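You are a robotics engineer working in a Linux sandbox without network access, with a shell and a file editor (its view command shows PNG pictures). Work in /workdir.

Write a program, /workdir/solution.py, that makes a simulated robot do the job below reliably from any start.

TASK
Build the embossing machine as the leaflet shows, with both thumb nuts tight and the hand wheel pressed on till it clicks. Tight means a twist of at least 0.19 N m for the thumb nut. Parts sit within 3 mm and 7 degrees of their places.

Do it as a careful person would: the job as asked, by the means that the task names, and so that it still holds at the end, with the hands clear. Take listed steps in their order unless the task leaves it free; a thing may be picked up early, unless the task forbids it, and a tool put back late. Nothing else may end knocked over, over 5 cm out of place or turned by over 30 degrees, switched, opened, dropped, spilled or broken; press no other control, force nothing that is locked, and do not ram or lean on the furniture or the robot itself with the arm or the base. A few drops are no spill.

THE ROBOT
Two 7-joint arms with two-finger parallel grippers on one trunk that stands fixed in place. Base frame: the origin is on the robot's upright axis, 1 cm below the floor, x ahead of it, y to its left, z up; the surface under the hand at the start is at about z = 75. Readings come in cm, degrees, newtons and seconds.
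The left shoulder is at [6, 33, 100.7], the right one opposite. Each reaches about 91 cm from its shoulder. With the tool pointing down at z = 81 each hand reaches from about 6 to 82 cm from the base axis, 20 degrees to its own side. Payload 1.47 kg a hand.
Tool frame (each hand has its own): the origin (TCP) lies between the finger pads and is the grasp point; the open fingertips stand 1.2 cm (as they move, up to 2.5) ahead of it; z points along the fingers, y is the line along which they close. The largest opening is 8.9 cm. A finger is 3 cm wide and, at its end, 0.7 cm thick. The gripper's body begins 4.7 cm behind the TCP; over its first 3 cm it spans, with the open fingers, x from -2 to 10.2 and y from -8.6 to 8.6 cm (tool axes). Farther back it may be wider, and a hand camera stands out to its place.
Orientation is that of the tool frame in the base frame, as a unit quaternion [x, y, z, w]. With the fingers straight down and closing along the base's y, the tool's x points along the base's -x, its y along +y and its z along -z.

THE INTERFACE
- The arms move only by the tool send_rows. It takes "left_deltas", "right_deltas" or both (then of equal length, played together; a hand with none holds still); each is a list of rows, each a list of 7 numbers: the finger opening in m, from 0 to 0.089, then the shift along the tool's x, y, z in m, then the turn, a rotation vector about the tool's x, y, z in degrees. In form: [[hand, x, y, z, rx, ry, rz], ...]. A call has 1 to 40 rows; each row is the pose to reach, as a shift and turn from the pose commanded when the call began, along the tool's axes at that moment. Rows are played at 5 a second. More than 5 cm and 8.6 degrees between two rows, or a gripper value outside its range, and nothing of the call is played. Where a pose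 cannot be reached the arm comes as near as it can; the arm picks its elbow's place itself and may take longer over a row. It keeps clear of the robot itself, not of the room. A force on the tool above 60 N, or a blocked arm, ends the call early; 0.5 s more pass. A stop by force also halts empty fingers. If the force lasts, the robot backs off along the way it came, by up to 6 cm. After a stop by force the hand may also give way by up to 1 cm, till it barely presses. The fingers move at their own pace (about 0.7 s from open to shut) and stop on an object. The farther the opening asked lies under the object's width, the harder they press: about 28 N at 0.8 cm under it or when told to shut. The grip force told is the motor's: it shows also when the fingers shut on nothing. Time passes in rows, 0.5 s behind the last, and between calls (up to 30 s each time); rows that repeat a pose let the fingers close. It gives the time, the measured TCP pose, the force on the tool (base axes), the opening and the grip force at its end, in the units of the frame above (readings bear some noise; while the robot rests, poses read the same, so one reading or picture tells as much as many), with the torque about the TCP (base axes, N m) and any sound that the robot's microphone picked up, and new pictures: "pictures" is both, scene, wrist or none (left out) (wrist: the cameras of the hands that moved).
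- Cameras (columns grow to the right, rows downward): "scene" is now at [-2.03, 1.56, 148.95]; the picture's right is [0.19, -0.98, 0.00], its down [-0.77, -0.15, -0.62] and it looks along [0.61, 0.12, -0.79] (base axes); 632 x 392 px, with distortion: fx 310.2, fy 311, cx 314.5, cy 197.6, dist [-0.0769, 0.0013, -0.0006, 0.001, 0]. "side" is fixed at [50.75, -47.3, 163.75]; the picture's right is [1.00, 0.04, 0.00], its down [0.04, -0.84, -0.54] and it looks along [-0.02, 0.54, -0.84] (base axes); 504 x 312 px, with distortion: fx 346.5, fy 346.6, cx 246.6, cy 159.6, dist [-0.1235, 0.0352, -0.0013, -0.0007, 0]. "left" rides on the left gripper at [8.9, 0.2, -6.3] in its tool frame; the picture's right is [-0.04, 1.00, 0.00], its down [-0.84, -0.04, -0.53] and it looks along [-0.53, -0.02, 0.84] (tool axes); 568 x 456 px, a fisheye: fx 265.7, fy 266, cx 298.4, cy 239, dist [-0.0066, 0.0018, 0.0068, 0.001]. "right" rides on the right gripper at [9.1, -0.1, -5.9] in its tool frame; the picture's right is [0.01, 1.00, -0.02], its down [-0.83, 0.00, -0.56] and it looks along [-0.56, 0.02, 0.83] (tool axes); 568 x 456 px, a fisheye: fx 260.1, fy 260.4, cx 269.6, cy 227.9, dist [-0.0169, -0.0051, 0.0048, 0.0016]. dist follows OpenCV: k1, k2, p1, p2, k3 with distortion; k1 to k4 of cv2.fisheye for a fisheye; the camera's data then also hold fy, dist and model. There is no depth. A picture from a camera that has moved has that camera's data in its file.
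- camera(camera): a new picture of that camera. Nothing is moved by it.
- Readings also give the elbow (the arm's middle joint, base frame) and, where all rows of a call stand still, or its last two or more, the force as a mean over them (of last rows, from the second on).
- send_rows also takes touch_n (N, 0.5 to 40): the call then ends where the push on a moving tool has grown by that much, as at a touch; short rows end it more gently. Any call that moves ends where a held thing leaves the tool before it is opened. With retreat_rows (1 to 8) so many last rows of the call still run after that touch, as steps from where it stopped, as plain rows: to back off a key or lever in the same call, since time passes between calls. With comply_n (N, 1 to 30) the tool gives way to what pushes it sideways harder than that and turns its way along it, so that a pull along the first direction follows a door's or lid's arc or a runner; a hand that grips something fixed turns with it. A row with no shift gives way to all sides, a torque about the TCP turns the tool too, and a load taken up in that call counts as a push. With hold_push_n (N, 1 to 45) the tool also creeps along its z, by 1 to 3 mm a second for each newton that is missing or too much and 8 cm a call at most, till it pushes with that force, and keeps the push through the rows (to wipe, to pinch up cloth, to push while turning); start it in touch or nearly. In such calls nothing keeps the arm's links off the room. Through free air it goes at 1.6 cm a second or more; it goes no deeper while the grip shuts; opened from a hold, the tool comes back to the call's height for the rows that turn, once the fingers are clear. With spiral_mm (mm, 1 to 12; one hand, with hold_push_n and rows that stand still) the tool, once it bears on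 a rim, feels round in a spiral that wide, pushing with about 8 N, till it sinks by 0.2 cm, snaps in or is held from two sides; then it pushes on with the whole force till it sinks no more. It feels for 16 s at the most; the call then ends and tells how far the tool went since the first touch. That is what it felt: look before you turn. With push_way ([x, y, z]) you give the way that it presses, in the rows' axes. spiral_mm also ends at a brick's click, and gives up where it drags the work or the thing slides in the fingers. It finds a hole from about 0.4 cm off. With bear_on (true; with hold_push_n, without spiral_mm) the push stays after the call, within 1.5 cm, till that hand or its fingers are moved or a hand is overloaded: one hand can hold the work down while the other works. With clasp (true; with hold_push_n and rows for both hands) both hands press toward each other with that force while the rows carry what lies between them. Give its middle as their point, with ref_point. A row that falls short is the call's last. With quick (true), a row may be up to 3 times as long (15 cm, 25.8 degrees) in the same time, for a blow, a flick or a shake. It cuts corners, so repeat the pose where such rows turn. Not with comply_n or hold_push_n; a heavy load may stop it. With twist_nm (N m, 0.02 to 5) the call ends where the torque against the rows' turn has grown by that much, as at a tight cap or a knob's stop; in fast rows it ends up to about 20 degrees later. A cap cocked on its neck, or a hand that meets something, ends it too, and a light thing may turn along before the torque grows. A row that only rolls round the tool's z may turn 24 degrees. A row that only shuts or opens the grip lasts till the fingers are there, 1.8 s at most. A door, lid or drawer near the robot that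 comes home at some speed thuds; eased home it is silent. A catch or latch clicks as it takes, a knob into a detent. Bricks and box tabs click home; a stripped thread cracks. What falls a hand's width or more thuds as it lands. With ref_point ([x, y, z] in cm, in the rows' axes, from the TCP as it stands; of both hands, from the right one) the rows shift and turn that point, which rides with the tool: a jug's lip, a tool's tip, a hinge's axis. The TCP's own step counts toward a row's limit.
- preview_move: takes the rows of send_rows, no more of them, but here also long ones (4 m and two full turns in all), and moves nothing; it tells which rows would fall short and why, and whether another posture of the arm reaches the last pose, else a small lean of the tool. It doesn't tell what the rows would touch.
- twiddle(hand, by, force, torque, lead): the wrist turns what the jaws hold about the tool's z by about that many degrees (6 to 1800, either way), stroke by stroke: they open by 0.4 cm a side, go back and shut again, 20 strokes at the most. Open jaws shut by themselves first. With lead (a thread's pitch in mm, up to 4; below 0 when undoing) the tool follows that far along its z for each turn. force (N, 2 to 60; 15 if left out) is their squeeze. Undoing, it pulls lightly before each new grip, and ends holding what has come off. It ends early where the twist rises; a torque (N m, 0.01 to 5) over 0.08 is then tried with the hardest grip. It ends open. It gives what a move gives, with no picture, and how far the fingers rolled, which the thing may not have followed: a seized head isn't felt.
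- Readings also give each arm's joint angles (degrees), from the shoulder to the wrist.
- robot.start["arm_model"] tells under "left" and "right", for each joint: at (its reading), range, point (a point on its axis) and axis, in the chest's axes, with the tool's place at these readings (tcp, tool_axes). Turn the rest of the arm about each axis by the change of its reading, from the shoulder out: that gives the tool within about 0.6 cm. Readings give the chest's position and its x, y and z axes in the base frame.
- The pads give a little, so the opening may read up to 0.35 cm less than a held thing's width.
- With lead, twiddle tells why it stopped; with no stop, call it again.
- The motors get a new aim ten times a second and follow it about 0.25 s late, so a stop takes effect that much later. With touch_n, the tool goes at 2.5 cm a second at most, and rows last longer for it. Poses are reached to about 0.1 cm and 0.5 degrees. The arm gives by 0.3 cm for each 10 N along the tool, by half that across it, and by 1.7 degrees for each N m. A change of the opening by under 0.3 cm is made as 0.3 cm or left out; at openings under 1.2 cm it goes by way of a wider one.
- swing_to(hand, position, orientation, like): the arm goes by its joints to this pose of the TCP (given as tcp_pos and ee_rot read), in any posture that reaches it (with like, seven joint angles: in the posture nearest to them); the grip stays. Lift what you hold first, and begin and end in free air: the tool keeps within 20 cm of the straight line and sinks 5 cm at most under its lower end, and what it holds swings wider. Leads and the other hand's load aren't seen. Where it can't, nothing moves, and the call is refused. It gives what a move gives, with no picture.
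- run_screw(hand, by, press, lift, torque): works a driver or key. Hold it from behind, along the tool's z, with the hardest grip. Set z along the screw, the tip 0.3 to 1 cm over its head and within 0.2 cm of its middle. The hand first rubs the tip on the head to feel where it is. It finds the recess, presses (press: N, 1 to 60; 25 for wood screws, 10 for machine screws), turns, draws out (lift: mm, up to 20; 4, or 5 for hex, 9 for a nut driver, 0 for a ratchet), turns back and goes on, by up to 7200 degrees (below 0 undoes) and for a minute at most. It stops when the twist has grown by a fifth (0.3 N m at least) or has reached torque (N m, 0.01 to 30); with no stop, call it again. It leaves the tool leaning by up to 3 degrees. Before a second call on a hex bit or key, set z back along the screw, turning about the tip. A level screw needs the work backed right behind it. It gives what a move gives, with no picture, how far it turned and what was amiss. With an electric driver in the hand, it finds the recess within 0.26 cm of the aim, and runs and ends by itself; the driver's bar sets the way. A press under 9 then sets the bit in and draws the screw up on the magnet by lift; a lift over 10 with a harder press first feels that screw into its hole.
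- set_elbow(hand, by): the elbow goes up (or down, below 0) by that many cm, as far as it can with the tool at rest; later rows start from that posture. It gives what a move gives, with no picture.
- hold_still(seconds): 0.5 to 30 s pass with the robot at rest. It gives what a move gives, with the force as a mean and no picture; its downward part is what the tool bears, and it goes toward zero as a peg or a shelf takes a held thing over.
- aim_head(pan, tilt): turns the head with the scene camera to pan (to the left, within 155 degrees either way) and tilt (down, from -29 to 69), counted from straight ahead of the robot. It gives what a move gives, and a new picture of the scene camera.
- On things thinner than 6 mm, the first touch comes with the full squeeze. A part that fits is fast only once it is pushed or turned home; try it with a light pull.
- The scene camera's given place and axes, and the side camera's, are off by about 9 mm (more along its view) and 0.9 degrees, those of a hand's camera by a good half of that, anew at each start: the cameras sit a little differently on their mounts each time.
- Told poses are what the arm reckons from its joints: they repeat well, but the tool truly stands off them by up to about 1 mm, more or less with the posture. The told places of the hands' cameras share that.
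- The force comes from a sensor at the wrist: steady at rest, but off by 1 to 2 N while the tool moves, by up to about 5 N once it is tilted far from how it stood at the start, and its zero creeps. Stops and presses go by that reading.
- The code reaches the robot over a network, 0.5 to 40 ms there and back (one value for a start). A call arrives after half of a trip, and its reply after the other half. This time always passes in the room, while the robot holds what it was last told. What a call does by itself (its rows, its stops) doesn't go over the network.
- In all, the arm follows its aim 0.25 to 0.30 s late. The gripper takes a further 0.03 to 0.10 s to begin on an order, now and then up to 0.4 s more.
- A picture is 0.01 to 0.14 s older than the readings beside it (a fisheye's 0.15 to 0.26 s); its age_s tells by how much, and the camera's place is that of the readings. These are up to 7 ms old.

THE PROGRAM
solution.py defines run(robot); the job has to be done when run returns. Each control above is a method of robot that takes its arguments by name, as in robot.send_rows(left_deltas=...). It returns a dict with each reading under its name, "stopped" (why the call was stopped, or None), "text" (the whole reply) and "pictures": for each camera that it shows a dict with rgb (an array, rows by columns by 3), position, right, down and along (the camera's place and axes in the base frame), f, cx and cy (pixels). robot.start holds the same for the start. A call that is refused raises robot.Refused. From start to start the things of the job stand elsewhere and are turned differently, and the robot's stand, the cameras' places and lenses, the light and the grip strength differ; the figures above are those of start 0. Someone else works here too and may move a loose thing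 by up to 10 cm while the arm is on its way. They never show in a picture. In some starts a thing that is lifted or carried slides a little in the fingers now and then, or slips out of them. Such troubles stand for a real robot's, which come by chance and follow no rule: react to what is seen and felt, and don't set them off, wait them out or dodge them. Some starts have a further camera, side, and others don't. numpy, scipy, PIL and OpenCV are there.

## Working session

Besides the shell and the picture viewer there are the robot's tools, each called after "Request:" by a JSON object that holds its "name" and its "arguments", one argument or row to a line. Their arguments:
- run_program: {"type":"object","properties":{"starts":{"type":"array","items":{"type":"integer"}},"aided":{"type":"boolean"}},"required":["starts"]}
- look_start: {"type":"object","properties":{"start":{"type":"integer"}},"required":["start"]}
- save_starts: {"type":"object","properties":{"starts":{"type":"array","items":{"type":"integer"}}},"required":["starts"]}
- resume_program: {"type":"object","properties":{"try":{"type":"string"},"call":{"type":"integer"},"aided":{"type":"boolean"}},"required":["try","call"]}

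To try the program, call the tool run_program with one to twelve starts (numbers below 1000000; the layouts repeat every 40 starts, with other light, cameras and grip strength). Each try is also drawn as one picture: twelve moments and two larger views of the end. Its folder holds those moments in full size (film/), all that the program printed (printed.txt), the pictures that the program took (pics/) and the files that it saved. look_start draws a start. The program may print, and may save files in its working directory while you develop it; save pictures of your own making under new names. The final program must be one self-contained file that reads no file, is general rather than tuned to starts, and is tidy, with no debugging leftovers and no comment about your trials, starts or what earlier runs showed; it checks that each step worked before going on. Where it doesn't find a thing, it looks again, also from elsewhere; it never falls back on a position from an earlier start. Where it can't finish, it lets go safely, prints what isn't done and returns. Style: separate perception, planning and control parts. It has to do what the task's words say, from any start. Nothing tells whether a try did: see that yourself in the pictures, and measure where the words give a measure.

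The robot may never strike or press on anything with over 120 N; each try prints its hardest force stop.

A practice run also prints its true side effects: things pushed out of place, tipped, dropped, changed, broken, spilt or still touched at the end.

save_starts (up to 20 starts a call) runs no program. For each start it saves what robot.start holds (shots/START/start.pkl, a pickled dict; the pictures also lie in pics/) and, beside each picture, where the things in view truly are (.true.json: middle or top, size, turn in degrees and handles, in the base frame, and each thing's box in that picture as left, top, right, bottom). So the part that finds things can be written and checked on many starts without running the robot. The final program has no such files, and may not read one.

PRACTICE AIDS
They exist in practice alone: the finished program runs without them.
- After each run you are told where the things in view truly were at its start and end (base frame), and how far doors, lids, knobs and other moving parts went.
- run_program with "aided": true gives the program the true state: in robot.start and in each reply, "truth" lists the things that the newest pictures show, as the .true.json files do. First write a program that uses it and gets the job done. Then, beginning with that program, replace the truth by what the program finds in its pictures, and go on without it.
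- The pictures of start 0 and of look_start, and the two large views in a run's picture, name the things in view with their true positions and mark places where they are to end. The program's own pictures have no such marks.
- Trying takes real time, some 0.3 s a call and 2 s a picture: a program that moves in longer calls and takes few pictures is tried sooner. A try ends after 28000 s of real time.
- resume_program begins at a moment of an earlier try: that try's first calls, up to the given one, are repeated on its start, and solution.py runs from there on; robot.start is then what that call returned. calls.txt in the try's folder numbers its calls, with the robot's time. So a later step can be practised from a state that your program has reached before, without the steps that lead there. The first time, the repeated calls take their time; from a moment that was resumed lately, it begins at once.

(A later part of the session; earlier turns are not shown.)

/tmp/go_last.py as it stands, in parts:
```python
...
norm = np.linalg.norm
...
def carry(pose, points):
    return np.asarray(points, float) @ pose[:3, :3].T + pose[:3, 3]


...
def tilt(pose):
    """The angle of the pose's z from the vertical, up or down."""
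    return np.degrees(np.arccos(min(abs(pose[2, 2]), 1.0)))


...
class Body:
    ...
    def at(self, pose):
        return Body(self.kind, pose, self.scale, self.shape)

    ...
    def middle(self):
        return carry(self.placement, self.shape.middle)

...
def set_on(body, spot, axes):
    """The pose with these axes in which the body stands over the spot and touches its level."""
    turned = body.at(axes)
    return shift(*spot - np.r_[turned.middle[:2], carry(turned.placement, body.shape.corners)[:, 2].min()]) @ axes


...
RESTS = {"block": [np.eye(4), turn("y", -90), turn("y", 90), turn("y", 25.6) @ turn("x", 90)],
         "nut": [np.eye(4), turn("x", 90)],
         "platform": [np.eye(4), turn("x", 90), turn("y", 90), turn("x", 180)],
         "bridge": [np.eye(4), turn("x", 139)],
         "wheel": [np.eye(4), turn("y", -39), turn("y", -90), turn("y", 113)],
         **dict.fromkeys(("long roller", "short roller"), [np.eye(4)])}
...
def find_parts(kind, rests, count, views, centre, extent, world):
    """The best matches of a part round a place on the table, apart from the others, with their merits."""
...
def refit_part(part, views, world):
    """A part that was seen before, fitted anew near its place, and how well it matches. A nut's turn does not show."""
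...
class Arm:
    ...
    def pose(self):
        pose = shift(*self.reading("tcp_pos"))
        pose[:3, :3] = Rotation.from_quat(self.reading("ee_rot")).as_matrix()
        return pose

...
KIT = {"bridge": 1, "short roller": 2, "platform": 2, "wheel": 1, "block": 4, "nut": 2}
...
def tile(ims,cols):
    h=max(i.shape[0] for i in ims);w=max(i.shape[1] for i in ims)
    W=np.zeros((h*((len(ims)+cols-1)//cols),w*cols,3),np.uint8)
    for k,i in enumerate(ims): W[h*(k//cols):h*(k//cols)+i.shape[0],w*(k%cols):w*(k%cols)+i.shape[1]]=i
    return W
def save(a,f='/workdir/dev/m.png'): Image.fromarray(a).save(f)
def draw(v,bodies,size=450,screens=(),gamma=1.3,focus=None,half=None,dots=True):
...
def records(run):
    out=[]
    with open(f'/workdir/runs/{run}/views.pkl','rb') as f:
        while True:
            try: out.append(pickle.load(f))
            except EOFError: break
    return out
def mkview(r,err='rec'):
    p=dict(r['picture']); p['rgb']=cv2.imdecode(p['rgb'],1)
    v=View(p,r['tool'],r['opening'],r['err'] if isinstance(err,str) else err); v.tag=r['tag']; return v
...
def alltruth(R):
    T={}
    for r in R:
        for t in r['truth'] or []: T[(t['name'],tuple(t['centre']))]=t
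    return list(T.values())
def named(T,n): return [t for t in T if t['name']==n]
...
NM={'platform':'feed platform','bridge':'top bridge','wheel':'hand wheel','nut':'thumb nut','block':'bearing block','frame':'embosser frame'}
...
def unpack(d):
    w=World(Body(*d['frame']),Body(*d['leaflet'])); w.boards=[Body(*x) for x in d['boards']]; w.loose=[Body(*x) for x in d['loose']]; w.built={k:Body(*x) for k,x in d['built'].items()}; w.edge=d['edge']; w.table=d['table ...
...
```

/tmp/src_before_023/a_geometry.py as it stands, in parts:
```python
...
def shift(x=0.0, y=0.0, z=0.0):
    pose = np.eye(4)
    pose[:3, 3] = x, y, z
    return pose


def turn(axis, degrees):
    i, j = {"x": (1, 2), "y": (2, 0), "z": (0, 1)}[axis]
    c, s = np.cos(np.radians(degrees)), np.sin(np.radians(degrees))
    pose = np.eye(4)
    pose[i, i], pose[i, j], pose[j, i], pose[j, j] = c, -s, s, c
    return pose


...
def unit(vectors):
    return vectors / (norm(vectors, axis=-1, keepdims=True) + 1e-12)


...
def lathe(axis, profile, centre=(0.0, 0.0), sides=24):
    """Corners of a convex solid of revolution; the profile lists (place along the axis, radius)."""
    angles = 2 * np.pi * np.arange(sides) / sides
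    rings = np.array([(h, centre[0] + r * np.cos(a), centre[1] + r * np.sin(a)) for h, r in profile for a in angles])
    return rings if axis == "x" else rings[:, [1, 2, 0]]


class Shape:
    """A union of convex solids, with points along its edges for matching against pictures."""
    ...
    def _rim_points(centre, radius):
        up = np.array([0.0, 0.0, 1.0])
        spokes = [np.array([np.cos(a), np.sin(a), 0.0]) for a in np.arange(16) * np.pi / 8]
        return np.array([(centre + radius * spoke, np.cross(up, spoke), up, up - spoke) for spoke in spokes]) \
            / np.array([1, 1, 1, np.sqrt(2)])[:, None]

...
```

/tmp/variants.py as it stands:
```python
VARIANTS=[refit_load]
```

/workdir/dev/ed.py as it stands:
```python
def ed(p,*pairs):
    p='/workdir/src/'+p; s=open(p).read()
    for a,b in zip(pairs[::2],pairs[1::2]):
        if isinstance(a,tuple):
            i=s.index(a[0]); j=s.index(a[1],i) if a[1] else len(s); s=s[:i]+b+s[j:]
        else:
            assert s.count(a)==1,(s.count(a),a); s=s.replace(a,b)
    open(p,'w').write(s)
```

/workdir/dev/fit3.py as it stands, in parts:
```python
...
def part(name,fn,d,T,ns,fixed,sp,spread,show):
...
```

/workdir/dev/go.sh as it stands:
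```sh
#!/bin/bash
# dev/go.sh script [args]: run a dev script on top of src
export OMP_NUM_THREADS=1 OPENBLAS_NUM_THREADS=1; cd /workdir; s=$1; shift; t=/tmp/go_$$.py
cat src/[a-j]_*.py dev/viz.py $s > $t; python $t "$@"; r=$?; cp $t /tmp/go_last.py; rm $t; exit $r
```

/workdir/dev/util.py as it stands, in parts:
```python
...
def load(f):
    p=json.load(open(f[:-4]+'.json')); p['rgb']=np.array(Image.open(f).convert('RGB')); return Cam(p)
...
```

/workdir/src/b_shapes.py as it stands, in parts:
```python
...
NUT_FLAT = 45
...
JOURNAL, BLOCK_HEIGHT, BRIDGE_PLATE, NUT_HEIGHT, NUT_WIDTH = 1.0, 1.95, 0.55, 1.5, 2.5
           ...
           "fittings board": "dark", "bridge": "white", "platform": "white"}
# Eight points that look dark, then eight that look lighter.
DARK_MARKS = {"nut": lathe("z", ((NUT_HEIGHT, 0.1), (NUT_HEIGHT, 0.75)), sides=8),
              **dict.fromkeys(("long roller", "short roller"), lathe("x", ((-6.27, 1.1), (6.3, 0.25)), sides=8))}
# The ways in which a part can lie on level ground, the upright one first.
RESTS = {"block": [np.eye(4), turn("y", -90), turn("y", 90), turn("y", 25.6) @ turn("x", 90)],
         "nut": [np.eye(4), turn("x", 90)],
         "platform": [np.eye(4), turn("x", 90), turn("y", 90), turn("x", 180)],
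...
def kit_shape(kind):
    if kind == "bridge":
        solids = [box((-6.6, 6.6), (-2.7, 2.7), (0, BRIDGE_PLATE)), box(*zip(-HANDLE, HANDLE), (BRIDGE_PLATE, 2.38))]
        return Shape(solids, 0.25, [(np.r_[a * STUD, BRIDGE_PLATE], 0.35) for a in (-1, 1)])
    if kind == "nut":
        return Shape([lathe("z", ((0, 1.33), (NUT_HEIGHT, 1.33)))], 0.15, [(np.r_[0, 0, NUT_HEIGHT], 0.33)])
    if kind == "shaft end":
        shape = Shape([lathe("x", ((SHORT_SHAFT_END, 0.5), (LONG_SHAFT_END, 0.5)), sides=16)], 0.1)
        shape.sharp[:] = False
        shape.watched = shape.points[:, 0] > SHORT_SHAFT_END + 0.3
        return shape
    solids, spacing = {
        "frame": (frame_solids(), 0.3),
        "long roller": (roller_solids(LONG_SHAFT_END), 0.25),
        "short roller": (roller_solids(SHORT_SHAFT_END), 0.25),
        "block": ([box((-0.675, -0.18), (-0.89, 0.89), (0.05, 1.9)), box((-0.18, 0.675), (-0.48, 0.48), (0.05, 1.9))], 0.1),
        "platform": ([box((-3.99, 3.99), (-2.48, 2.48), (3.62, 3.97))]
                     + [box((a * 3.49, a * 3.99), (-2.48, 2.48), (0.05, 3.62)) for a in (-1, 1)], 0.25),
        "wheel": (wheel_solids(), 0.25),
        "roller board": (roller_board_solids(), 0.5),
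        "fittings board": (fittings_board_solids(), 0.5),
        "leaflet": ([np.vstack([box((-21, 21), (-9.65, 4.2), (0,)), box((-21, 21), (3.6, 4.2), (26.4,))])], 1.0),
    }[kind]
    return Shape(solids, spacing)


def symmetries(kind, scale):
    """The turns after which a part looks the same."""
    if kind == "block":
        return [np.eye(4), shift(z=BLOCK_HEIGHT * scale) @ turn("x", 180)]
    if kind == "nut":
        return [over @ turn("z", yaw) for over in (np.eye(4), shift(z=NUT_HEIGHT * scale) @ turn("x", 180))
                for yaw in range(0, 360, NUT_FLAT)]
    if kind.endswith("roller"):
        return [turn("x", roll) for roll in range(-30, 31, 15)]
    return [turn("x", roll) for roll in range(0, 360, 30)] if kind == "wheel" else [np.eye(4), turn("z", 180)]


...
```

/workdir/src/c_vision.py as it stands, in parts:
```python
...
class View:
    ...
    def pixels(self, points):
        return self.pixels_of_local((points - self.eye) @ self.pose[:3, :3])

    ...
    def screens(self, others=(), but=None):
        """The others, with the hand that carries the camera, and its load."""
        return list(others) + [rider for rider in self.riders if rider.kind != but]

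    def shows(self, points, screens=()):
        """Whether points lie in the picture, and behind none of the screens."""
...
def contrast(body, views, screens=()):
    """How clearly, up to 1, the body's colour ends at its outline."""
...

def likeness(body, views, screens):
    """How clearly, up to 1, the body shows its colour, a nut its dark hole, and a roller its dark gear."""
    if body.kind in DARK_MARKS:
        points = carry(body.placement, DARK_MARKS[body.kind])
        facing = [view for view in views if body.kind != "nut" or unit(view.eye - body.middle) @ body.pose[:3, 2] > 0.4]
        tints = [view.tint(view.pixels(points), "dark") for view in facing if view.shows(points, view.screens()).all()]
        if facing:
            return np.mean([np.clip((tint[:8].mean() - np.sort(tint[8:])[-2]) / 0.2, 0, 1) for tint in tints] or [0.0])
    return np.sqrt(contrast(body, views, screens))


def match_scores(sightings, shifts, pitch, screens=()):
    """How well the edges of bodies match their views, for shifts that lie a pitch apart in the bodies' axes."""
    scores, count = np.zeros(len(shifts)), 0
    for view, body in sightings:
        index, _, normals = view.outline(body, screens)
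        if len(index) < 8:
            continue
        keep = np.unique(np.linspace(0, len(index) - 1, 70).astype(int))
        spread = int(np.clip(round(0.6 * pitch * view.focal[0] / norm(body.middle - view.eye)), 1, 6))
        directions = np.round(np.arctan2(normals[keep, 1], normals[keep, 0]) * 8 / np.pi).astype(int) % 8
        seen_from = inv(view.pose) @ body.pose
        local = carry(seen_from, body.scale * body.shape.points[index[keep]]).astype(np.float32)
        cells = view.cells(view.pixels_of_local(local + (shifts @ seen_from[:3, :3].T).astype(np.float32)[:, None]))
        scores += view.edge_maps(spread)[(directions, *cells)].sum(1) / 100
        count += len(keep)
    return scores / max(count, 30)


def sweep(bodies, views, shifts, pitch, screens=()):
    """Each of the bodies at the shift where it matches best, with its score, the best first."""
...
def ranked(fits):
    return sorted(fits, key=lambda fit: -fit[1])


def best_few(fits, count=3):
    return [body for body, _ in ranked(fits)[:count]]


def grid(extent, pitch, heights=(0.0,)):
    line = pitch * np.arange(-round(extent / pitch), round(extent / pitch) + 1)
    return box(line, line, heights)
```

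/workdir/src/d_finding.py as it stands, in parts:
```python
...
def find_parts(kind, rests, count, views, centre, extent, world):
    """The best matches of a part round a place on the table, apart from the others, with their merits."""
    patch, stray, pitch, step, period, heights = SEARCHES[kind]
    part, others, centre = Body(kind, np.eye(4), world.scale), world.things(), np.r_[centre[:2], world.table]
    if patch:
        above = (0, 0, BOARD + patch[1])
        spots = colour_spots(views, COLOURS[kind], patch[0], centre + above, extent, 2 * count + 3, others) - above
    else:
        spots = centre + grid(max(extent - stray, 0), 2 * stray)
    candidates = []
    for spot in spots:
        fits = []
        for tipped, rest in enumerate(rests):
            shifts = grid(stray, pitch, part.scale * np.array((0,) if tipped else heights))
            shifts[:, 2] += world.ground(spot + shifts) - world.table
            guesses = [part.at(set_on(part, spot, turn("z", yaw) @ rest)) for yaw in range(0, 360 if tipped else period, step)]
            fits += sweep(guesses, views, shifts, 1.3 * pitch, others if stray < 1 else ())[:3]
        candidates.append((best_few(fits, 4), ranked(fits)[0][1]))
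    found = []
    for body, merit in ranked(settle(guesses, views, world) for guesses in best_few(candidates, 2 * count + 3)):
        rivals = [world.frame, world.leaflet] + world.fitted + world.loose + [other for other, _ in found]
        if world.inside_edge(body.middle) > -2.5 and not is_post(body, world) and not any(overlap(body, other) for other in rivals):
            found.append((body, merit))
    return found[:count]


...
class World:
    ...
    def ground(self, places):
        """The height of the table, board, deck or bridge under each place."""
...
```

View /workdir/runs/039_start59/film.png

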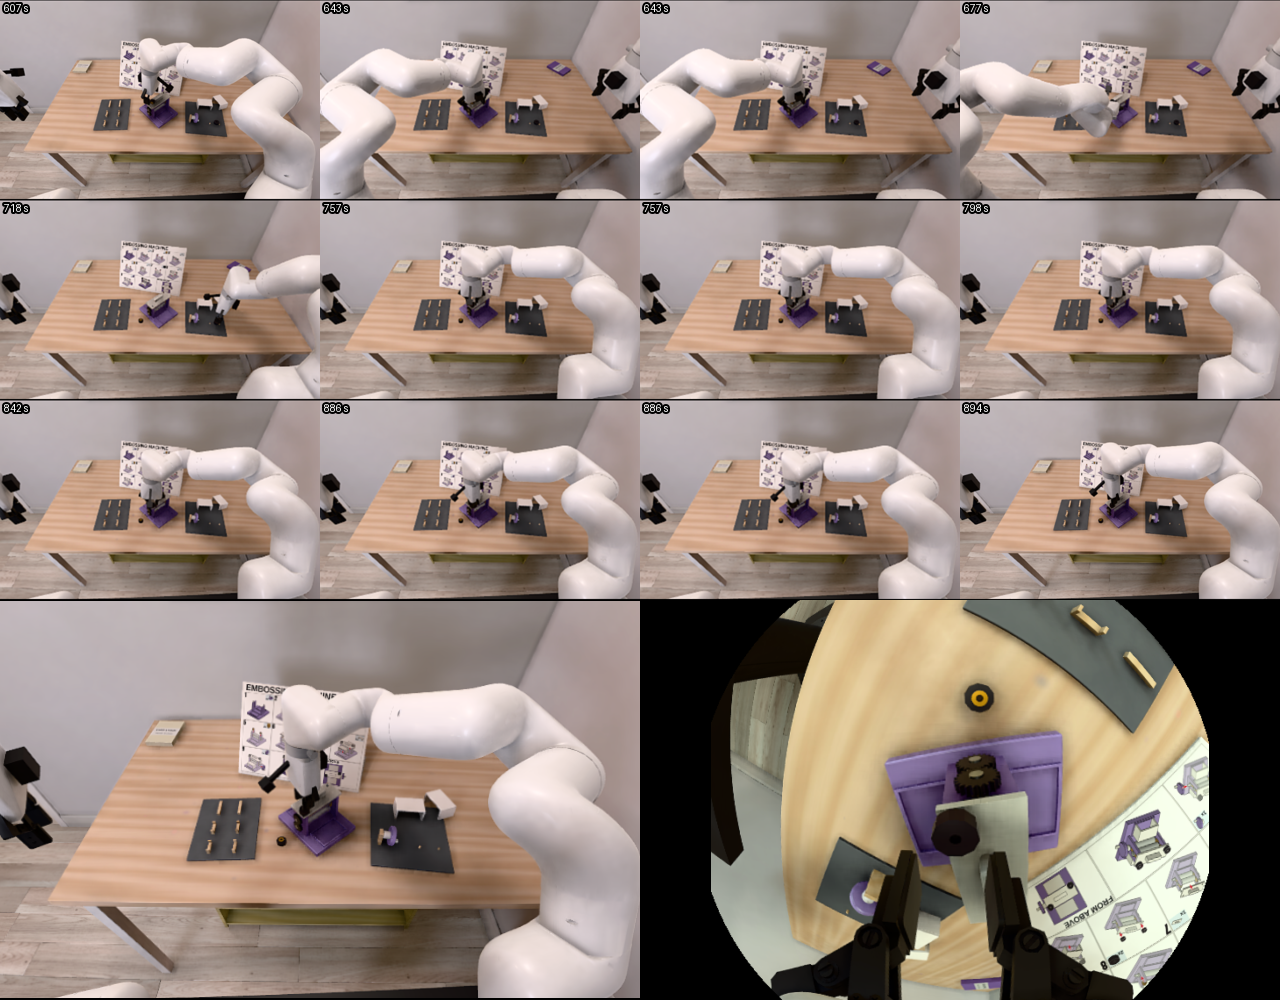

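```bash
cd /workdir && grep -n "def tint" -A14 src/c_vision.py && cat > dev/nut2.py <<'EOF'
R=records('039_start59'); print(len(R)); w=unpack(pickle.load(open('runs/039_start59/state_314.pkl','rb')))
n=[p for p in w.loose if p.kind=='nut'][0]; print(n.pose)
ims=[]
for k in range(3,10):
    v=mkview(R[k]); c=np.array([58.4,0.5,86.0]) if k<9 else v.tool[:3,3]+v.tool[:3,2]*1.8
    ims.append(draw(v,[n],300,focus=c,half=2.6*v.focal[0]/norm(c-v.eye),dots=False,gamma=1.8))
for k in range(len(R)-5,len(R)):
    v=mkview(R[k]); ims.append(draw(v,[n],300,focus=n.middle,half=2.6*v.focal[0]/norm(n.middle-v.eye),dots=False,gamma=1.8))
save(tile(ims,4))
EOF
dev/go.sh dev/nut2.py
```

```text
83:    def tint(self, pixels, colour):
84-        """How strongly the pixels have that colour, on a logarithmic scale."""
85-        red, green, blue = np.log(self.smooth[self.cells(pixels)] + 10).T
86-        return {"purple": 3 * (0.65 * blue + 0.35 * red - green), "brass": (red + green) / 2 - blue,
87-                "white": np.minimum(2.5 * blue - 1.5 * red, 4 * green - 3 * blue), "dark": -np.maximum(green, blue)}[colour]
88-
89-    def screens(self, others=(), but=None):
90-        """The others, with the hand that carries the camera, and its load."""
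91-        return list(others) + [rider for rider in self.riders if rider.kind != but]
92-
93-    def shows(self, points, screens=()):
94-        """Whether points lie in the picture, and behind none of the screens."""
95-        seen = self.usable[self.cells(self.pixels(points))]
96-        for screen in screens:
97-            toward = unit(points - self.eye)
19
[[ 1.     0.001  0.    55.044]
 [-0.001  1.    -0.     7.547]
 [-0.     0.     1.    73.49 ]
 [ 0.     0.     0.     1.   ]]
```

View /workdir/dev/m.png

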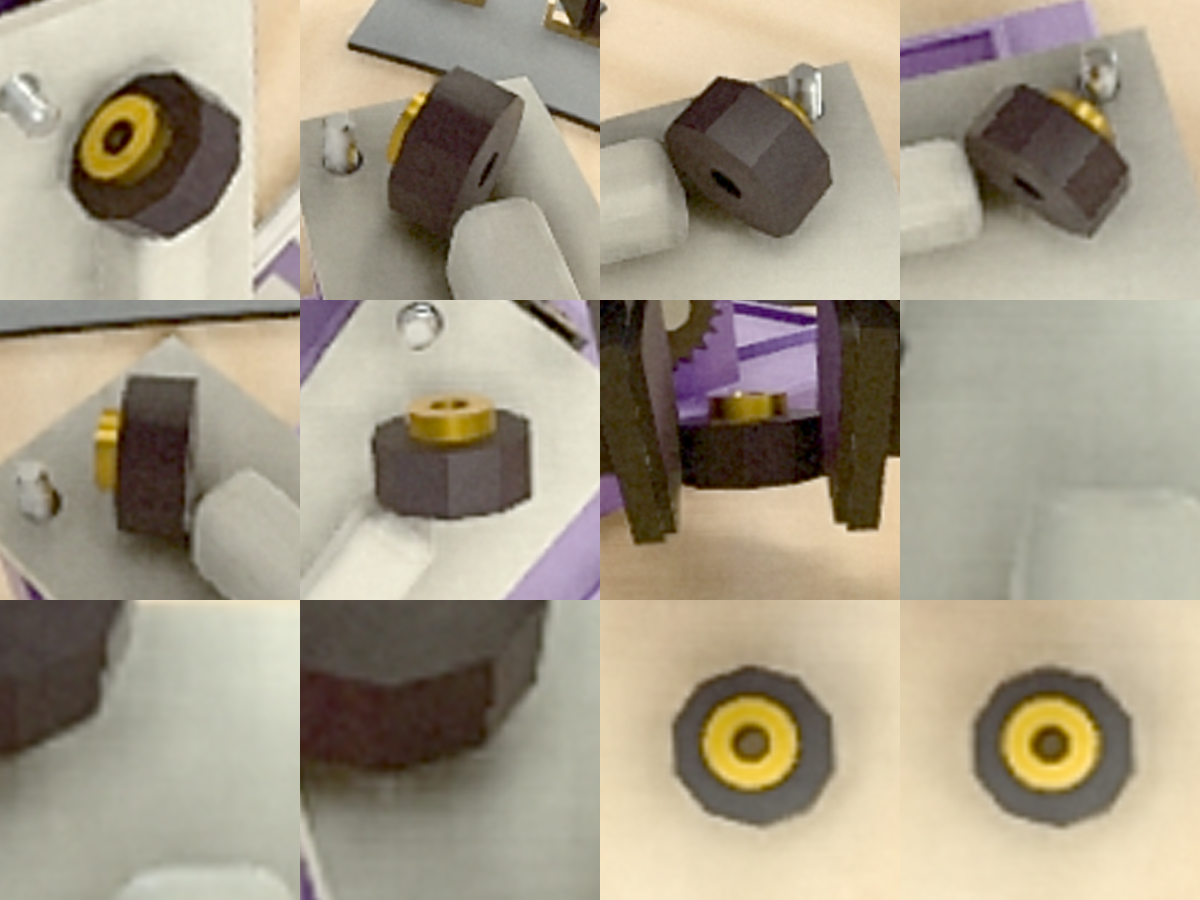

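```bash
cd /workdir && sed -n 92,202p src/a_geometry.py; head -c 1800 dev/e1.py; echo; head -c 1500 dev/e2.py; echo; cat dev/p3.py; ls /tmp/sets | wc -l
```

```text
class Shape:
    """A union of convex solids, with points along its edges for matching against pictures."""

    def __init__(self, solids, spacing, holes=()):
        self.solids, self.holes = solids, holes
        self.corners = np.vstack(solids)
        self.low, self.high = self.corners.min(0), self.corners.max(0)
        self.middle, self.radius = (self.low + self.high) / 2, norm(self.high - self.low) / 2
        hulls = [ConvexHull(corners) for corners in solids]
        faces = [np.unique(hull.equations.round(6), axis=0) for hull in hulls]
        self.faces = np.vstack(faces).astype(np.float32)
        self.first_face = np.cumsum([0] + [len(f) for f in faces[:-1]])
        edges = np.vstack([self._edge_points(hull, spacing) for hull in hulls])
        edges = np.vstack([edges[self._is_crease(edges)]] + [self._rim_points(*hole) for hole in holes])
        self.points, self.tangents, self.side_a, self.side_b = edges.transpose(1, 0, 2)
        self.sharp = (self.side_a * self.side_b).sum(1) < np.cos(np.radians(40))
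        self.watched = np.ones(len(self.points), bool)
        surface = np.vstack([self.corners, self.points])
        self.probes = surface[np.unique(np.floor(surface / 0.45), axis=0, return_index=True)[1]]

    @staticmethod
    def _edge_points(hull, spacing):
        rows = []
        for face, (corners, neighbours) in enumerate(zip(hull.simplices, hull.neighbors)):
            for k, other in enumerate(neighbours):
                side_a, side_b = hull.equations[face, :3], hull.equations[other, :3]
                if other > face and side_a @ side_b < 0.9999:
                    a, b = hull.points[np.delete(corners, k)]
                    count = max(1, round(norm(b - a) / spacing))
                    rows += [(a + (b - a) * (i + 0.5) / count, unit(b - a), side_a, side_b) for i in range(count)]
        return np.array(rows)

    def _is_crease(self, edges):
        """False for edges that are buried, or that are only the seam of two solids in a flat face."""
        points, tangents, side = edges[:, 0], edges[:, 1], edges[:, 2]
        across = np.cross(tangents, side)
        filled = sum(self.distance(points + 0.02 * (np.cos(a) * side + np.sin(a) * across)) < 1e-4
                     for a in np.radians([-95, -85, 0, 85, 95, 180]))
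        return (filled < 3) | (filled == 4) | (filled == 5)

    @staticmethod
    def _rim_points(centre, radius):
        up = np.array([0.0, 0.0, 1.0])
        spokes = [np.array([np.cos(a), np.sin(a), 0.0]) for a in np.arange(16) * np.pi / 8]
        return np.array([(centre + radius * spoke, np.cross(up, spoke), up, up - spoke) for spoke in spokes]) \
            / np.array([1, 1, 1, np.sqrt(2)])[:, None]

    def distance(self, points):
        """How far points lie outside the shape at least; below zero inside."""
        heights = points.astype(np.float32) @ self.faces[:, :3].T + self.faces[:, 3]
        return np.maximum.reduceat(heights, self.first_face, axis=1).min(1)

    def blocks(self, points, eye):
        """Whether the shape lies between each point and the eye."""
        near = points.astype(np.float32) @ self.faces[:, :3].T + self.faces[:, 3]
        far = self.faces[:, :3] @ eye.astype(np.float32) + self.faces[:, 3]
        with np.errstate(divide="ignore", invalid="ignore"):
            crossing = near / (near - far)
        enter = np.maximum.reduceat(np.where(near > 0, np.where(far > 0, 2, crossing), 0), self.first_face, axis=1)
        leave = np.minimum.reduceat(np.where((near <= 0) & (far > 0), crossing, 1), self.first_face, axis=1)
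        return (enter < leave).any(1)

    def edges_seen(self, eye):
        """Indices of the edge points that show from the eye."""
        toward = eye - self.points
        front_a, front_b = (toward * self.side_a).sum(1) > 0, (toward * self.side_b).sum(1) > 0
        index = np.flatnonzero(self.watched & np.where(self.sharp, front_a | front_b, front_a ^ front_b))
        lifted = self.points[index] + 0.03 * unit(toward[index]) + 0.003 * (self.side_a + self.side_b)[index]
        return index[~self.blocks(lifted, eye)]


class Body:
    """A shape at a place in the room."""

    def __init__(self, kind, pose, scale=1.0, shape=None):
        self.kind, self.pose, self.scale = kind, pose, scale
        self.shape = shape or kit_shape(kind)

    def at(self, pose):
        return Body(self.kind, pose, self.scale, self.shape)

    @property
    def placement(self):
        return self.pose @ np.diag([self.scale] * 3 + [1.0])

    @property
    def middle(self):
        return carry(self.placement, self.shape.middle)

    @property
    def radius(self):
        return self.scale * self.shape.radius

    @property
    def probes(self):
        return carry(self.placement, self.shape.probes)

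    def distance(self, points):
        return self.scale * self.shape.distance(carry(inv(self.placement), points))

    def blocks(self, points, eye):
        back = inv(self.placement)
        return self.shape.blocks(carry(back, points), carry(back, eye))


def set_on(body, spot, axes):
    """The pose with these axes in which the body stands over the spot and touches its level."""
    turned = body.at(axes)
    return shift(*spot - np.r_[turned.middle[:2], carry(turned.placement, body.shape.corners)[:, 2].min()]) @ axes


def joint(body,views,screens,spreads,own,reaches=(3,2,2)):
    pivot=shift(*body.middle); local=inv(pivot)@body.pose
    def moved(v,k): return body.at(shift(*v[6+3*k:9+3*k])@pivot@from_step(v[:6])@local)
    v,s=fit_edges(lambda v:[(w,moved(v,k)) for k,w in enumerate(views)],spreads+[own]*3*len(views),reaches,screens)
    return moved(v,len(views)-1),s
rows=[]
for f in sorted(glob.glob('/tmp/sets/*.pkl')):
    D=pickle.load(open(f,'rb'))
    for kind,I in D['picks']:
        if kind!='block': continue
        r=D['R'][I[-1]]; w=unpack(r['state']); V=[mkview(D['R'][i]) for i in I]
        p=min((p for p in w.loose if p.kind==kind),key=lambda p:norm(p.middle-carry(V[-1].tool,(0,0,5)))); w.loose.remove(p)
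        T=[t for t in r['truth'] or [] if t['name']==NM[kind] and norm(p.middle-t['centre'])<.5 and t['tilt'] in(0,180)]
        if not T or tilt(p.pose)>5: continue
        t=T[0]; err=lambda b:np.r_[norm((np.array(t['centre'])-b.middle)[:2]),t['centre'][2]-b.middle[2],wrap(t['yaw']-heading(b.pose),90)]
        a,m=refit_part(p,V,w); S=w.things()
        b=refine(a,V,[2,2,.1,0,0,10],(3,2,2),S)[0]
        c=joint(a,V,S,[2,2,.1,0,0,10],.03)[0]
        d=joint(a,V,S,[2,2,.1,0,0,10],.06,(4,3,2,2))[0]
        rows.append(np.r_[err(p),err(a),err(b),err(c),err(d)])
        if abs(rows[-1][2::3][1:]).max()>4: print(f[10:-4],I,rows[-1][2::3].round(1),rows[-1][1::3].round(2))
rows=np.array(rows); print(len(rows)); print('rms',np.sqrt((rows**2).mean(0)).reshape(-1,3).T); print('max',abs(rows).max(0).reshape(-1,3).T)

# load fits against truth
import inspect
src=open('/workdir/src/d_finding.py').read(); src=src[src.index('def refit_load'):src.index('def find_seated')]
def variant(*pairs):
    s=src
    for a,b in zip(pairs[::2],pairs[1::2]):
        assert a in s,a; s=s.replace(a,b)
    g=dict(globals()); exec(s,g); return g['refit_load']
exec(open('/tmp/variants.py').read())
rows={}
for f in sorted(glob.glob('/tmp/sets/*.pkl')):
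    D=pickle.load(open(f,'rb'))
    for i in D['loads']:
        r=D['R'][i]; l=Body(*r['state']['arms'][r['tag']]['load'])
        if l.kind not in sys.argv[1].split(','): continue
        w=unpack(r['state']); v=mkview(r); v.riders.append(l.at(v.tool@l.pose))
        T=[t for t in r['truth'] or [] if t['name']==NM.get(l.kind,l.kind) and norm(v.riders[-1].middle-t['centre'])<2.5]
        if not T: continue
        t=T[0]; out=[]
        for F in [lambda l,*a:(l,0)]+VARIANTS:
            b,s=F(l,[v],w.things()); b=b.at(v.tool@b.pose); e=(np.array(t['centre'])-b.middle)
            out.append(np.r_[norm(e[:2]),e[2],wrap(t['yaw']-heading(b.pose),45) if l.kind[-1] not in 'lr' and tilt(b.pose)<20 else 0,s])
        out=np.array(out); rows.setdefault(l.kind,[]).append(out)
        if (abs(out[1:,:3])>(.3,.3,4)).any(): print(f[10:-4],i,l.kind,t['tilt'],*[' '.join(f'{x:.2f}' for x in o)+' |' for o in out])
for k,o in rows.items():
    o=np.array(o); print(k,len(o),'rms',np.sqrt((o**2).mean(0)).round(3).tolist())

# planning for tipped parts at random spots
rng=np.random.default_rng(1); kinds=sys.argv[1].split(',')
for n in sys.argv[2:]:
  for kind in kinds:
    for ri,rest in enumerate(RESTS[kind]+([turn('y',90)] if kind=='wheel' else [])):
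        if not ri: continue
        w=unpack(pickle.load(open(f'dev/worlds/{n}.pkl','rb'))); P=Planner(w,reaches_of(int(n))); seats=leaflet_seats(w.scale); t0=time.time()
        g=P.station(seats[:9],seats[9:])
        if g is not None: w.frame=w.frame.at(g)
        for seat in seats:
            p=[p for p in w.loose if p.kind==seat.kind][0]; w.loose.remove(p)
            if seat.kind==kind: break
            w.built[seat.name]=p.at(seat.poses[0])
        spots=P.free_spots(p); p=p.at(set_on(p,spots[rng.integers(len(spots))],turn('z',rng.uniform(0,360))@rest)); w.loose.append(p); s=f'{n} {kind} rest{ri}'
        for k in range(4):
            t=P.to_seat(p,seat)
            if t: break
            r=P.can_take(p) and P.to_better_place(p,seat)
            if not r: s+=' can_take' if P.can_take(p) else ' cannot take'; break
            m,goal=r; w.loose.remove(p); q=laid_flat(p.at(goal),p.at(goal).probes[:,2].min()); w.loose.append(q)
            s+=f' [w{m.grasp.width:.1f} c{m.grasp.cost:.1f} lean {tilt(p.pose@m.grasp.hold):.0f}>{tilt(goal@m.grasp.hold):.0f} fall {gap(goal,q.pose)[1]:.0f} up {q.pose[2,:3].round(1)}]'; p=q
        print(s,'OK' if t else 'FAIL',f'{time.time()-t0:.0f}s',flush=True)
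52
```

```bash
cd /workdir && cat > dev/e5.py <<'EOF'
# nut: pick fits, and survey finds with the best false one
rows=[]
for f in sorted(glob.glob('/tmp/sets/*.pkl')):
    D=pickle.load(open(f,'rb'))
    for kind,I in D['picks']:
        if kind!='nut': continue
        r=D['R'][I[-1]]; w=unpack(r['state']); V=[mkview(D['R'][i]) for i in I]
        p=min((p for p in w.loose if p.kind==kind),key=lambda p:norm(p.middle-carry(V[-1].tool,(0,0,5)))); w.loose.remove(p)
        T=[t for t in r['truth'] or [] if t['name']==NM[kind] and norm(p.middle-t['centre'])<.5 and t['tilt'] in(0,180)]
        if not T or tilt(p.pose)>5: continue
        t=T[0]; a,m=refit_part(p,V,w); rows.append([norm((np.array(t['centre'])-a.middle)[:2]),t['centre'][2]-a.middle[2],tilt(a.pose),m,a.pose[2,2]])
rows=np.array(rows); print(len(rows),'rms',np.sqrt((rows**2).mean(0)),'max',abs(rows).max(0),'min',rows.min(0))
out=[]
for f in sorted(glob.glob('/tmp/surv/03*.pkl')):
    D=pickle.load(open(f,'rb')); w=unpack(D['state']); old=[p for p in w.loose if p.kind=='nut']; w.loose=[p for p in w.loose if p.kind!='nut']
    V=[mkview(r) for r in D['R'][-6:-3]]
    F=find_parts('nut',RESTS['nut'][:1],3,V,w.boards[1].pose[:3,3],20,w)
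    out.append(f[14:-4]+' '+' '.join(f'{m:.2f}'+('' if min([norm(b.middle-o.middle) for o in old]+[9])<.6 else 'x') for b,m in F))
print('; '.join(out))
EOF
echo "VARIANTS=[refit_load]" > /tmp/variants.py
(dev/go.sh dev/e5.py; dev/go.sh dev/e2.py nut | tail -1) 2>&1 | cut -c1-1200
```

```text
121 rms [0.083 0.125 0.874 0.69  1.   ] max [0.223 0.422 4.179 0.93  1.   ] min [ 0.008 -0.119  0.     0.344  0.997]
start0 0.80 0.78 0.23x; start22 0.91 0.88 0.07x; start31 0.63 0.60 0.02x; start32 0.81 0.58 0.00x; start33 0.86 0.84 0.09x; start34 0.67 0.64 0.39x; start35 0.70 0.52 0.11x; start36 0.81 0.78 0.00x; start37 0.88 0.76 0.15x; start7 0.79 0.63 0.26x; start45 0.71 0.68 0.00x; start46 0.52 0.48 0.09x; start48 0.83 0.81 0.00x; start49 0.67 0.57 0.11x; start56 0.76 0.61 0.20x; start58 0.49 0.42 0.00x; start59 0.77 0.77 0.00x; start60 0.66 0.63 0.39x; start78 0.70 0.67x 0.13x; start79 0.42 0.35x 0.21x
nut 211 rms [[0.107, 0.09, 14.843, 0.0], [0.107, 0.09, 14.843, 0.569]]
```

```bash
cd /workdir && cp -r src /tmp/src_before_nut && PYTHONPATH=dev python - <<'EOF'
from ed import ed
ed('a_geometry.py','''    def _rim_points(centre, radius):
        up = np.array([0.0, 0.0, 1.0])
''','''    def _rim_points(centre, radius, facing=1.0):
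        up = np.array([0.0, 0.0, facing])
''')
ed('b_shapes.py','''        return Shape([lathe("z", ((0, 1.33), (NUT_HEIGHT, 1.33)))], 0.15, [(np.r_[0, 0, NUT_HEIGHT], 0.33)])
''','''        collar, knob = lathe("z", ((0, 0.7), (0.4, 0.7))), lathe("z", ((0.4, 1.3), (NUT_HEIGHT, 1.3)))
        return Shape([collar, knob], 0.15, [(np.r_[0, 0, NUT_HEIGHT], 0.33), (np.zeros(3), 0.33, -1.0)])
''',
'''# Eight points that look dark, then eight that look lighter.
DARK_MARKS = {"nut": lathe("z", ((NUT_HEIGHT, 0.1), (NUT_HEIGHT, 0.75)), sides=8),
              **dict.fromkeys(("long roller", "short roller"), lathe("x", ((-6.27, 1.1), (6.3, 0.25)), sides=8))}
''','''# Marks of eight points that look dark, then eight that look lighter.
NUT_TOP_MARK = lathe("z", ((NUT_HEIGHT, 0.1), (NUT_HEIGHT, 0.65)), sides=8)
NUT_COLLAR_MARK = lathe("z", ((0, 0.1), (0, 0.52)), sides=8)
GEAR_MARK = lathe("x", ((-6.27, 1.1), (6.3, 0.25)), sides=8)
''',
'''"nut": [np.eye(4), turn("x", 90)],''','''"nut": [np.eye(4), turn("x", 90), turn("x", 180)],''',
'''        return [over @ turn("z", yaw) for over in (np.eye(4), shift(z=NUT_HEIGHT * scale) @ turn("x", 180))
                for yaw in range(0, 360, NUT_FLAT)]
''','''        return [turn("z", yaw) for yaw in range(0, 360, NUT_FLAT)]
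''')
ed('c_vision.py',('def likeness(','def match_scores('),'''def mark_shown(view, points):
    """How clearly, up to 1, the view shows the first eight points darker than the others."""
    if not view.shows(points, view.screens()).all():
        return np.nan
    tint = view.tint(view.pixels(points), "dark")
    return np.clip((tint[:8].mean() - np.sort(tint[8:])[-2]) / 0.2, 0, 1)


def nut_faces_shown(nut, views):
    """For each view of a nut's face, how clearly it shows the hole: in the dark top, or in the brass collar below."""
    rim = carry(nut.placement, lathe("z", ((0.95, 1.1),), sides=8))
    for view in views:
        facing = unit(view.eye - nut.middle) @ nut.pose[:3, 2]
        if abs(facing) > 0.4:
            points = carry(nut.placement, NUT_TOP_MARK if facing > 0 else NUT_COLLAR_MARK)
            brass = np.subtract(*(np.median(view.tint(view.pixels(ring), "brass")) for ring in (points[8:], rim))) > 0.45
            yield mark_shown(view, points) * (brass == (facing < 0))


def likeness(body, views, screens):
    """How clearly, up to 1, the body shows its colour, a nut its hole, and a roller its dark gear."""
    marks = list(nut_faces_shown(body, views)) if body.kind == "nut" else []
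    if body.kind.endswith("roller"):
        marks = [mark_shown(view, carry(body.placement, GEAR_MARK)) for view in views]
    if marks:
        return np.mean([mark for mark in marks if mark >= 0] or [0.0])
    return np.sqrt(contrast(body, views, screens))


''')
EOF
grep -n DARK_MARKS src/*.py; (dev/go.sh dev/e5.py; dev/go.sh dev/e2.py nut | tail -1) 2>&1 | cut -c1-1200
```

```text
121 rms [0.084 0.089 0.705 0.739 1.   ] max [0.249 0.313 2.655 0.928 1.   ] min [ 0.008 -0.15   0.     0.427  0.999]
start0 0.72 0.65 0.13x; start22 0.89 0.81 0.06x; start31 0.71 0.70 0.00x; start32 0.82 0.67 0.19x; start33 0.84 0.69 0.03x; start34 0.79 0.71 0.42x; start35 0.86 0.62 0.00x; start36 0.78 0.77 0.09x; start37 0.79 0.79 0.12x; start7 0.76 0.67 0.23x; start45 0.67 0.54 0.03x; start46 0.54 0.54 0.00x; start48 0.85 0.82 0.00x; start49 0.72 0.65 0.21x; start56 0.92 0.73 0.24x; start58 0.57 0.46 0.16x; start59 0.81 0.79 0.02x; start60 0.72 0.65 0.37x; start78 0.84 0.69x 0.07x; start79 0.41x 0.26x 0.00x
nut 211 rms [[0.107, 0.09, 14.843, 0.0], [0.1, 0.088, 14.843, 0.778]]
```

```bash
cd /workdir && cat > dev/nut3.py <<'EOF'
R=records('039_start59'); w=unpack(pickle.load(open('runs/039_start59/state_252.pkl','rb'))); V=[mkview(r) for r in R]
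t0=time.time()
for rests in (RESTS['nut'][:1],RESTS['nut']):
    F=find_parts('nut',rests,2,V[3:6],np.array([57,1,0.]),15,w); print([(round(m,2),b.middle.round(2),b.pose[:3,2].round(2)) for b,m in F],time.time()-t0)
b=F[0][0]; ims=[]
for vs in (V[6:8],V[6:9]):
    b,m=refit_part(b,vs,w); print(round(m,2),b.middle,b.pose[:3,2]); ims+=[draw(v,[b],250,gamma=1.8) for v in vs[-2:]]
print([t for t in R[8]['truth'] if 'nut' in t['name']][0])
for rests in (RESTS['nut'][:1],RESTS['nut']):
    F=find_parts('nut',rests,1,V[-2:],np.array([55,8,0.]),4,w); print([(round(m,2),b.middle.round(2),b.pose[:3,2].round(2)) for b,m in F])
ims.append(draw(V[-1],[F[0][0]],250))
for s in ('032_start34','033_start60','033_start78'):
    D=pickle.load(open(f'/tmp/surv/{s}.pkl','rb')); w=unpack(D['state']); print([p.middle for p in w.loose if p.kind=='nut']); w.loose=[p for p in w.loose if p.kind!='nut']
    W=[mkview(r) for r in D['R'][-6:-3]]
    F=find_parts('nut',RESTS['nut'],3,W,w.boards[1].pose[:3,3],20,w); print(s,[(round(m,2),b.middle.round(2),b.pose[2,2].round(2)) for b,m in F])
    ims+=[draw(v,[F[2][0]],250,half=45) for v in W[:2]]
save(tile(ims,4))
EOF
dev/go.sh dev/nut3.py; dev/go.sh dev/p3.py nut 0 1 2 3 4 5
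```

```text
[(np.float64(0.04), array([58.4 ,  0.43, 85.35]), array([0., 0., 1.])), (np.float64(0.0), array([66.32, -2.64, 75.97]), array([0., 0., 1.]))] 1.1104769706726074
[(np.float64(0.79), array([58.35,  0.48, 86.02]), array([ 0.98, -0.19,  0.  ])), (np.float64(0.19), array([ 68.46, -10.78,  74.84]), array([-0.91, -0.41,  0.  ]))] 22.717857837677002
0.68 [58.336  0.519 85.895] [ 0.981 -0.192  0.   ]
0.73 [58.387  0.535 85.947] [ 0.981 -0.195  0.   ]
{'name': 'thumb nut', 'centre': [58.3, 0.6, 86.0], 'size': [2.8, 2.8, 1.6], 'yaw': -101.0, 'tilt': 90, 'foot_top_z': [84.2, 87.8]}
[(np.float64(0.0), array([54.98,  7.49, 74.27]), array([0., 0., 1.]))]
[(np.float64(1.0), array([55.02,  7.47, 74.27]), array([ 0., -0., -1.]))]
[array([ 62.439, -37.694,  76.121]), array([ 67.097, -42.503,  76.121])]
032_start34 [(np.float64(0.79), array([ 67.1 , -42.49,  76.12]), np.float64(1.0)), (np.float64(0.71), array([ 62.45, -37.68,  76.12]), np.float64(1.0)), (np.float64(0.42), array([ 63.52, -29.82,  76.08]), np.float64(1.0))]
[array([ 46.941, -41.931,  75.812]), array([ 49.44 , -46.162,  75.812])]
033_start60 [(np.float64(0.72), array([ 46.94, -41.93,  75.81]), np.float64(1.0)), (np.float64(0.65), array([ 49.41, -46.07,  75.81]), np.float64(1.0)), (np.float64(0.37), array([ 49.25, -32.5 ,  75.81]), np.float64(1.0))]
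[array([ 58.833, -39.856,  75.365])]
033_start78 [(np.float64(0.84), array([ 58.84, -39.84,  75.37]), np.float64(1.0)), (np.float64(0.35), array([ 54.57, -24.23,  75.22]), np.float64(-0.08)), (np.float64(0.15), array([ 70.46, -35.11,  75.92]), np.float64(0.0))]
0 nut rest1 [w2.5 c1.1 lean 60>15 fall 15 up [-0.  0.  1.]] OK 3s
0 nut rest2 [w2.5 c1.1 lean 60>15 fall 135 up [-0.  1. -0.]] [w2.5 c1.1 lean 15>60 fall 15 up [-0.  0.  1.]] OK 7s
1 nut rest1 [w2.4 c0.6 lean 0>60 fall 30 up [-0.  0.  1.]] OK 2s
1 nut rest2 [w2.4 c0.6 lean 60>15 fall 180 up [-0.  1. -0.]] [w2.4 c0.6 lean 0>60 fall 30 up [0. 0. 1.]] OK 12s
2 nut rest1 [w2.5 c0.6 lean 15>60 fall 15 up [-0.  0.  1.]] OK 3s
2 nut rest2 [w2.5 c0.6 lean 60>15 fall 135 up [ 0.  1. -0.]] [w2.5 c0.5 lean 45>30 fall 15 up [0. 0. 1.]] OK 12s
3 nut rest1 [w2.7 c0.5 lean 45>30 fall 15 up [-0.  0.  1.]] OK 3s
3 nut rest2 [w2.7 c1.1 lean 45>30 fall 47 up [-0.  1. -0.]] [w2.7 c0.5 lean 45>30 fall 15 up [-0.  0.  1.]] OK 12s
4 nut rest1 [w2.6 c0.5 lean 45>30 fall 15 up [-0.  0.  1.]] OK 2s
4 nut rest2 [w2.6 c1.1 lean 45>30 fall 91 up [-0.  1. -0.]] [w2.6 c0.5 lean 45>30 fall 15 up [-0.  0.  1.]] OK 12s
5 nut rest1 [w2.4 c1.1 lean 60>15 fall 15 up [-0.  0.  1.]] OK 2s
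5 nut rest2 [w2.4 c0.6 lean 60>15 fall 91 up [ 0.  1. -0.]] [w2.4 c1.1 lean 15>60 fall 15 up [-0.  0.  1.]] OK 10s
```

View /workdir/dev/m.png

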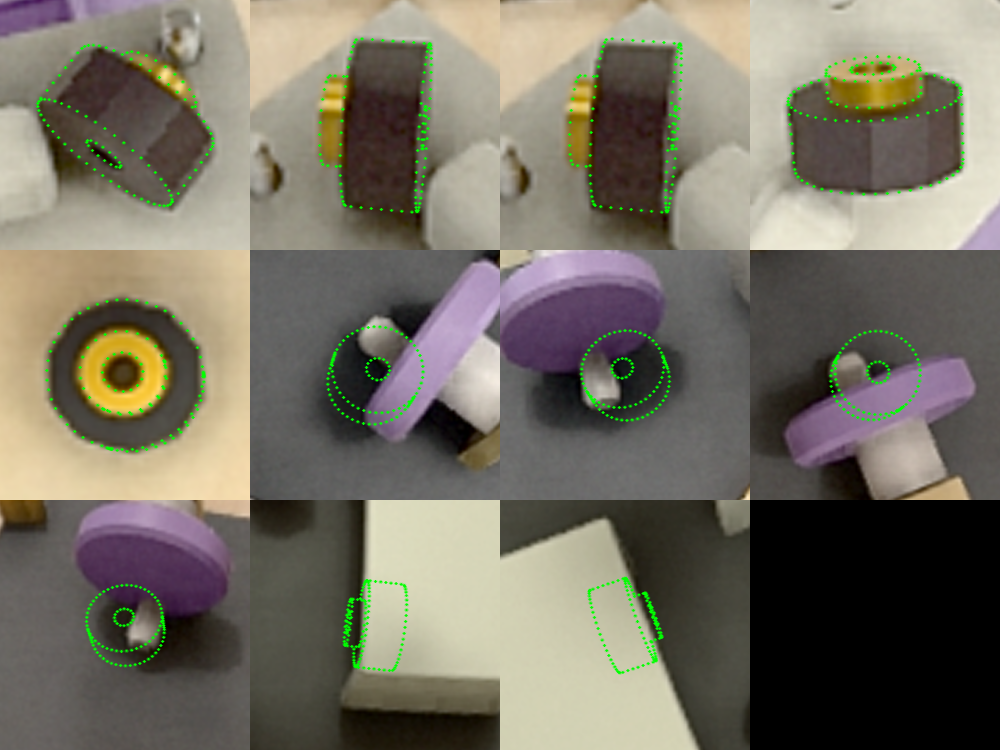

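```bash
cd /workdir && cat > dev/e6.py <<'EOF'
# all-rest search against truth
kind=sys.argv[1]; bad=0; t0=time.time(); lo=[]; hi=[]
for f in sorted(glob.glob('/tmp/surv/'+sys.argv[2]+'.pkl')):
    if 'start79' in f: continue
    D=pickle.load(open(f,'rb')); w=unpack(D['state']); w.loose=[p for p in w.loose if p.kind not in (kind,'nut')]
    V=[mkview(r) for r in D['R'][-6:-3]]; T=named(alltruth(D['R'][-4:-3]),NM[kind]); n=KIT[kind]
    F=find_parts(kind,RESTS[kind],n+1,V,w.boards[1].pose[:3,3],20,w); s=''; ok=True
    for k,(b,m) in enumerate(F):
        t=min(T,key=lambda t:norm(b.middle-t['centre'])); d=norm(b.middle-t['centre']); right=d<.6 and abs(min(t['tilt'],180-t['tilt'])-tilt(b.pose))<15
        s+=f' {m:.2f}'+('' if right else f'x({d:.1f},{t["tilt"]}/{tilt(b.pose):.0f})'); ok&=right==(k<n); (lo if right else hi).append(m)
    if not ok: print(f[10:-4],s,flush=True)
print(kind,'lowest true',np.sort(lo)[:5],'highest false',np.sort(hi)[-6:],round(time.time()-t0))
EOF
(dev/go.sh dev/e6.py block '0[23]*' > /tmp/b_old.txt 2>&1 &) ; sleep 3
PYTHONPATH=dev python - <<'EOF'
from ed import ed
ed('c_vision.py','def mark_shown(view, points):','def mark_shown(view, points, screens=()):',
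'''    if not view.shows(points, view.screens()).all():
        return np.nan''','''    if not view.shows(points, view.screens(screens)).all():
        return np.nan''',
'def nut_faces_shown(nut, views):','def nut_faces_shown(nut, views, screens):',
'yield mark_shown(view, points) *','yield mark_shown(view, points, screens) *',
'list(nut_faces_shown(body, views))','list(nut_faces_shown(body, views, screens))')
ed('d_finding.py',('''    for spot in spots:
        fits = []
''','''    found = []
    for body, merit in ranked(settle'''),'''    for tipped, rest in enumerate(rests):
        matches = []
        for spot in spots:
            shifts = grid(stray, pitch, part.scale * np.array((0,) if tipped else heights))
            shifts[:, 2] += world.ground(spot + shifts) - world.table
            yaws = range(0, period if abs(rest[2, 2]) > 0.99 else 360, step)
            fits = sweep([part.at(set_on(part, spot, turn("z", yaw) @ rest)) for yaw in yaws], views, shifts, 1.3 * pitch,
                         others if stray < 1 else ())
            matches.append((best_few(fits), fits[0][1]))
        candidates += best_few(matches, 2 * count + 3)
''','for guesses in best_few(candidates, 2 * count + 3)):','for guesses in candidates):')
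EOF
cat dev/go.sh; sleep 400; cat /tmp/b_old.txt
```

```text
#!/bin/bash
# dev/go.sh script [args]: run a dev script on top of src
export OMP_NUM_THREADS=1 OPENBLAS_NUM_THREADS=1; cd /workdir; s=$1; shift; t=/tmp/go_$$.py
cat src/[a-j]_*.py dev/viz.py $s > $t; python $t "$@"; r=$?; cp $t /tmp/go_last.py; rm $t; exit $r
026_start12  0.47 0.45 0.43x(0.4,0/90) 0.32 0.18x(4.4,0/90)
026_start23  0.41 0.36 0.33x(0.3,0/90) 0.31x(1.4,0/90) 0.16x(12.0,0/90)
026_start7  0.55x(0.5,0/90) 0.54 0.40 0.35 0.24x(4.7,0/90)
027_start22  0.68x(0.7,0/5) 0.62 0.50 0.49 0.13x(8.2,0/90)
033_start45  0.49 0.49 0.39 0.30x(8.0,0/80) 0.28
033_start46  0.49 0.43 0.39 0.28x(0.3,0/90) 0.26x(16.7,0/90)
033_start58  0.63 0.48 0.35 0.35x(0.5,0/90) 0.21x(20.4,0/90)
block lowest true [0.281 0.323 0.339 0.347 0.354] highest false [0.345 0.351 0.353 0.426 0.551 0.675] 360
```

```bash
cd /workdir && (dev/go.sh dev/e6.py block '0[23]*' > /tmp/b_new.txt 2>&1 &) ; timeout 570 dev/go.sh dev/e6.py nut '033*'; cat /tmp/b_new.txt
```

```text
nut lowest true [0.463 0.535 0.539 0.541 0.569] highest false [0.263 0.304 0.307 0.346 0.35  0.431] 166
026_start12  0.47 0.45 0.43x(0.4,0/90) 0.41 0.30x(6.0,0/8)
```

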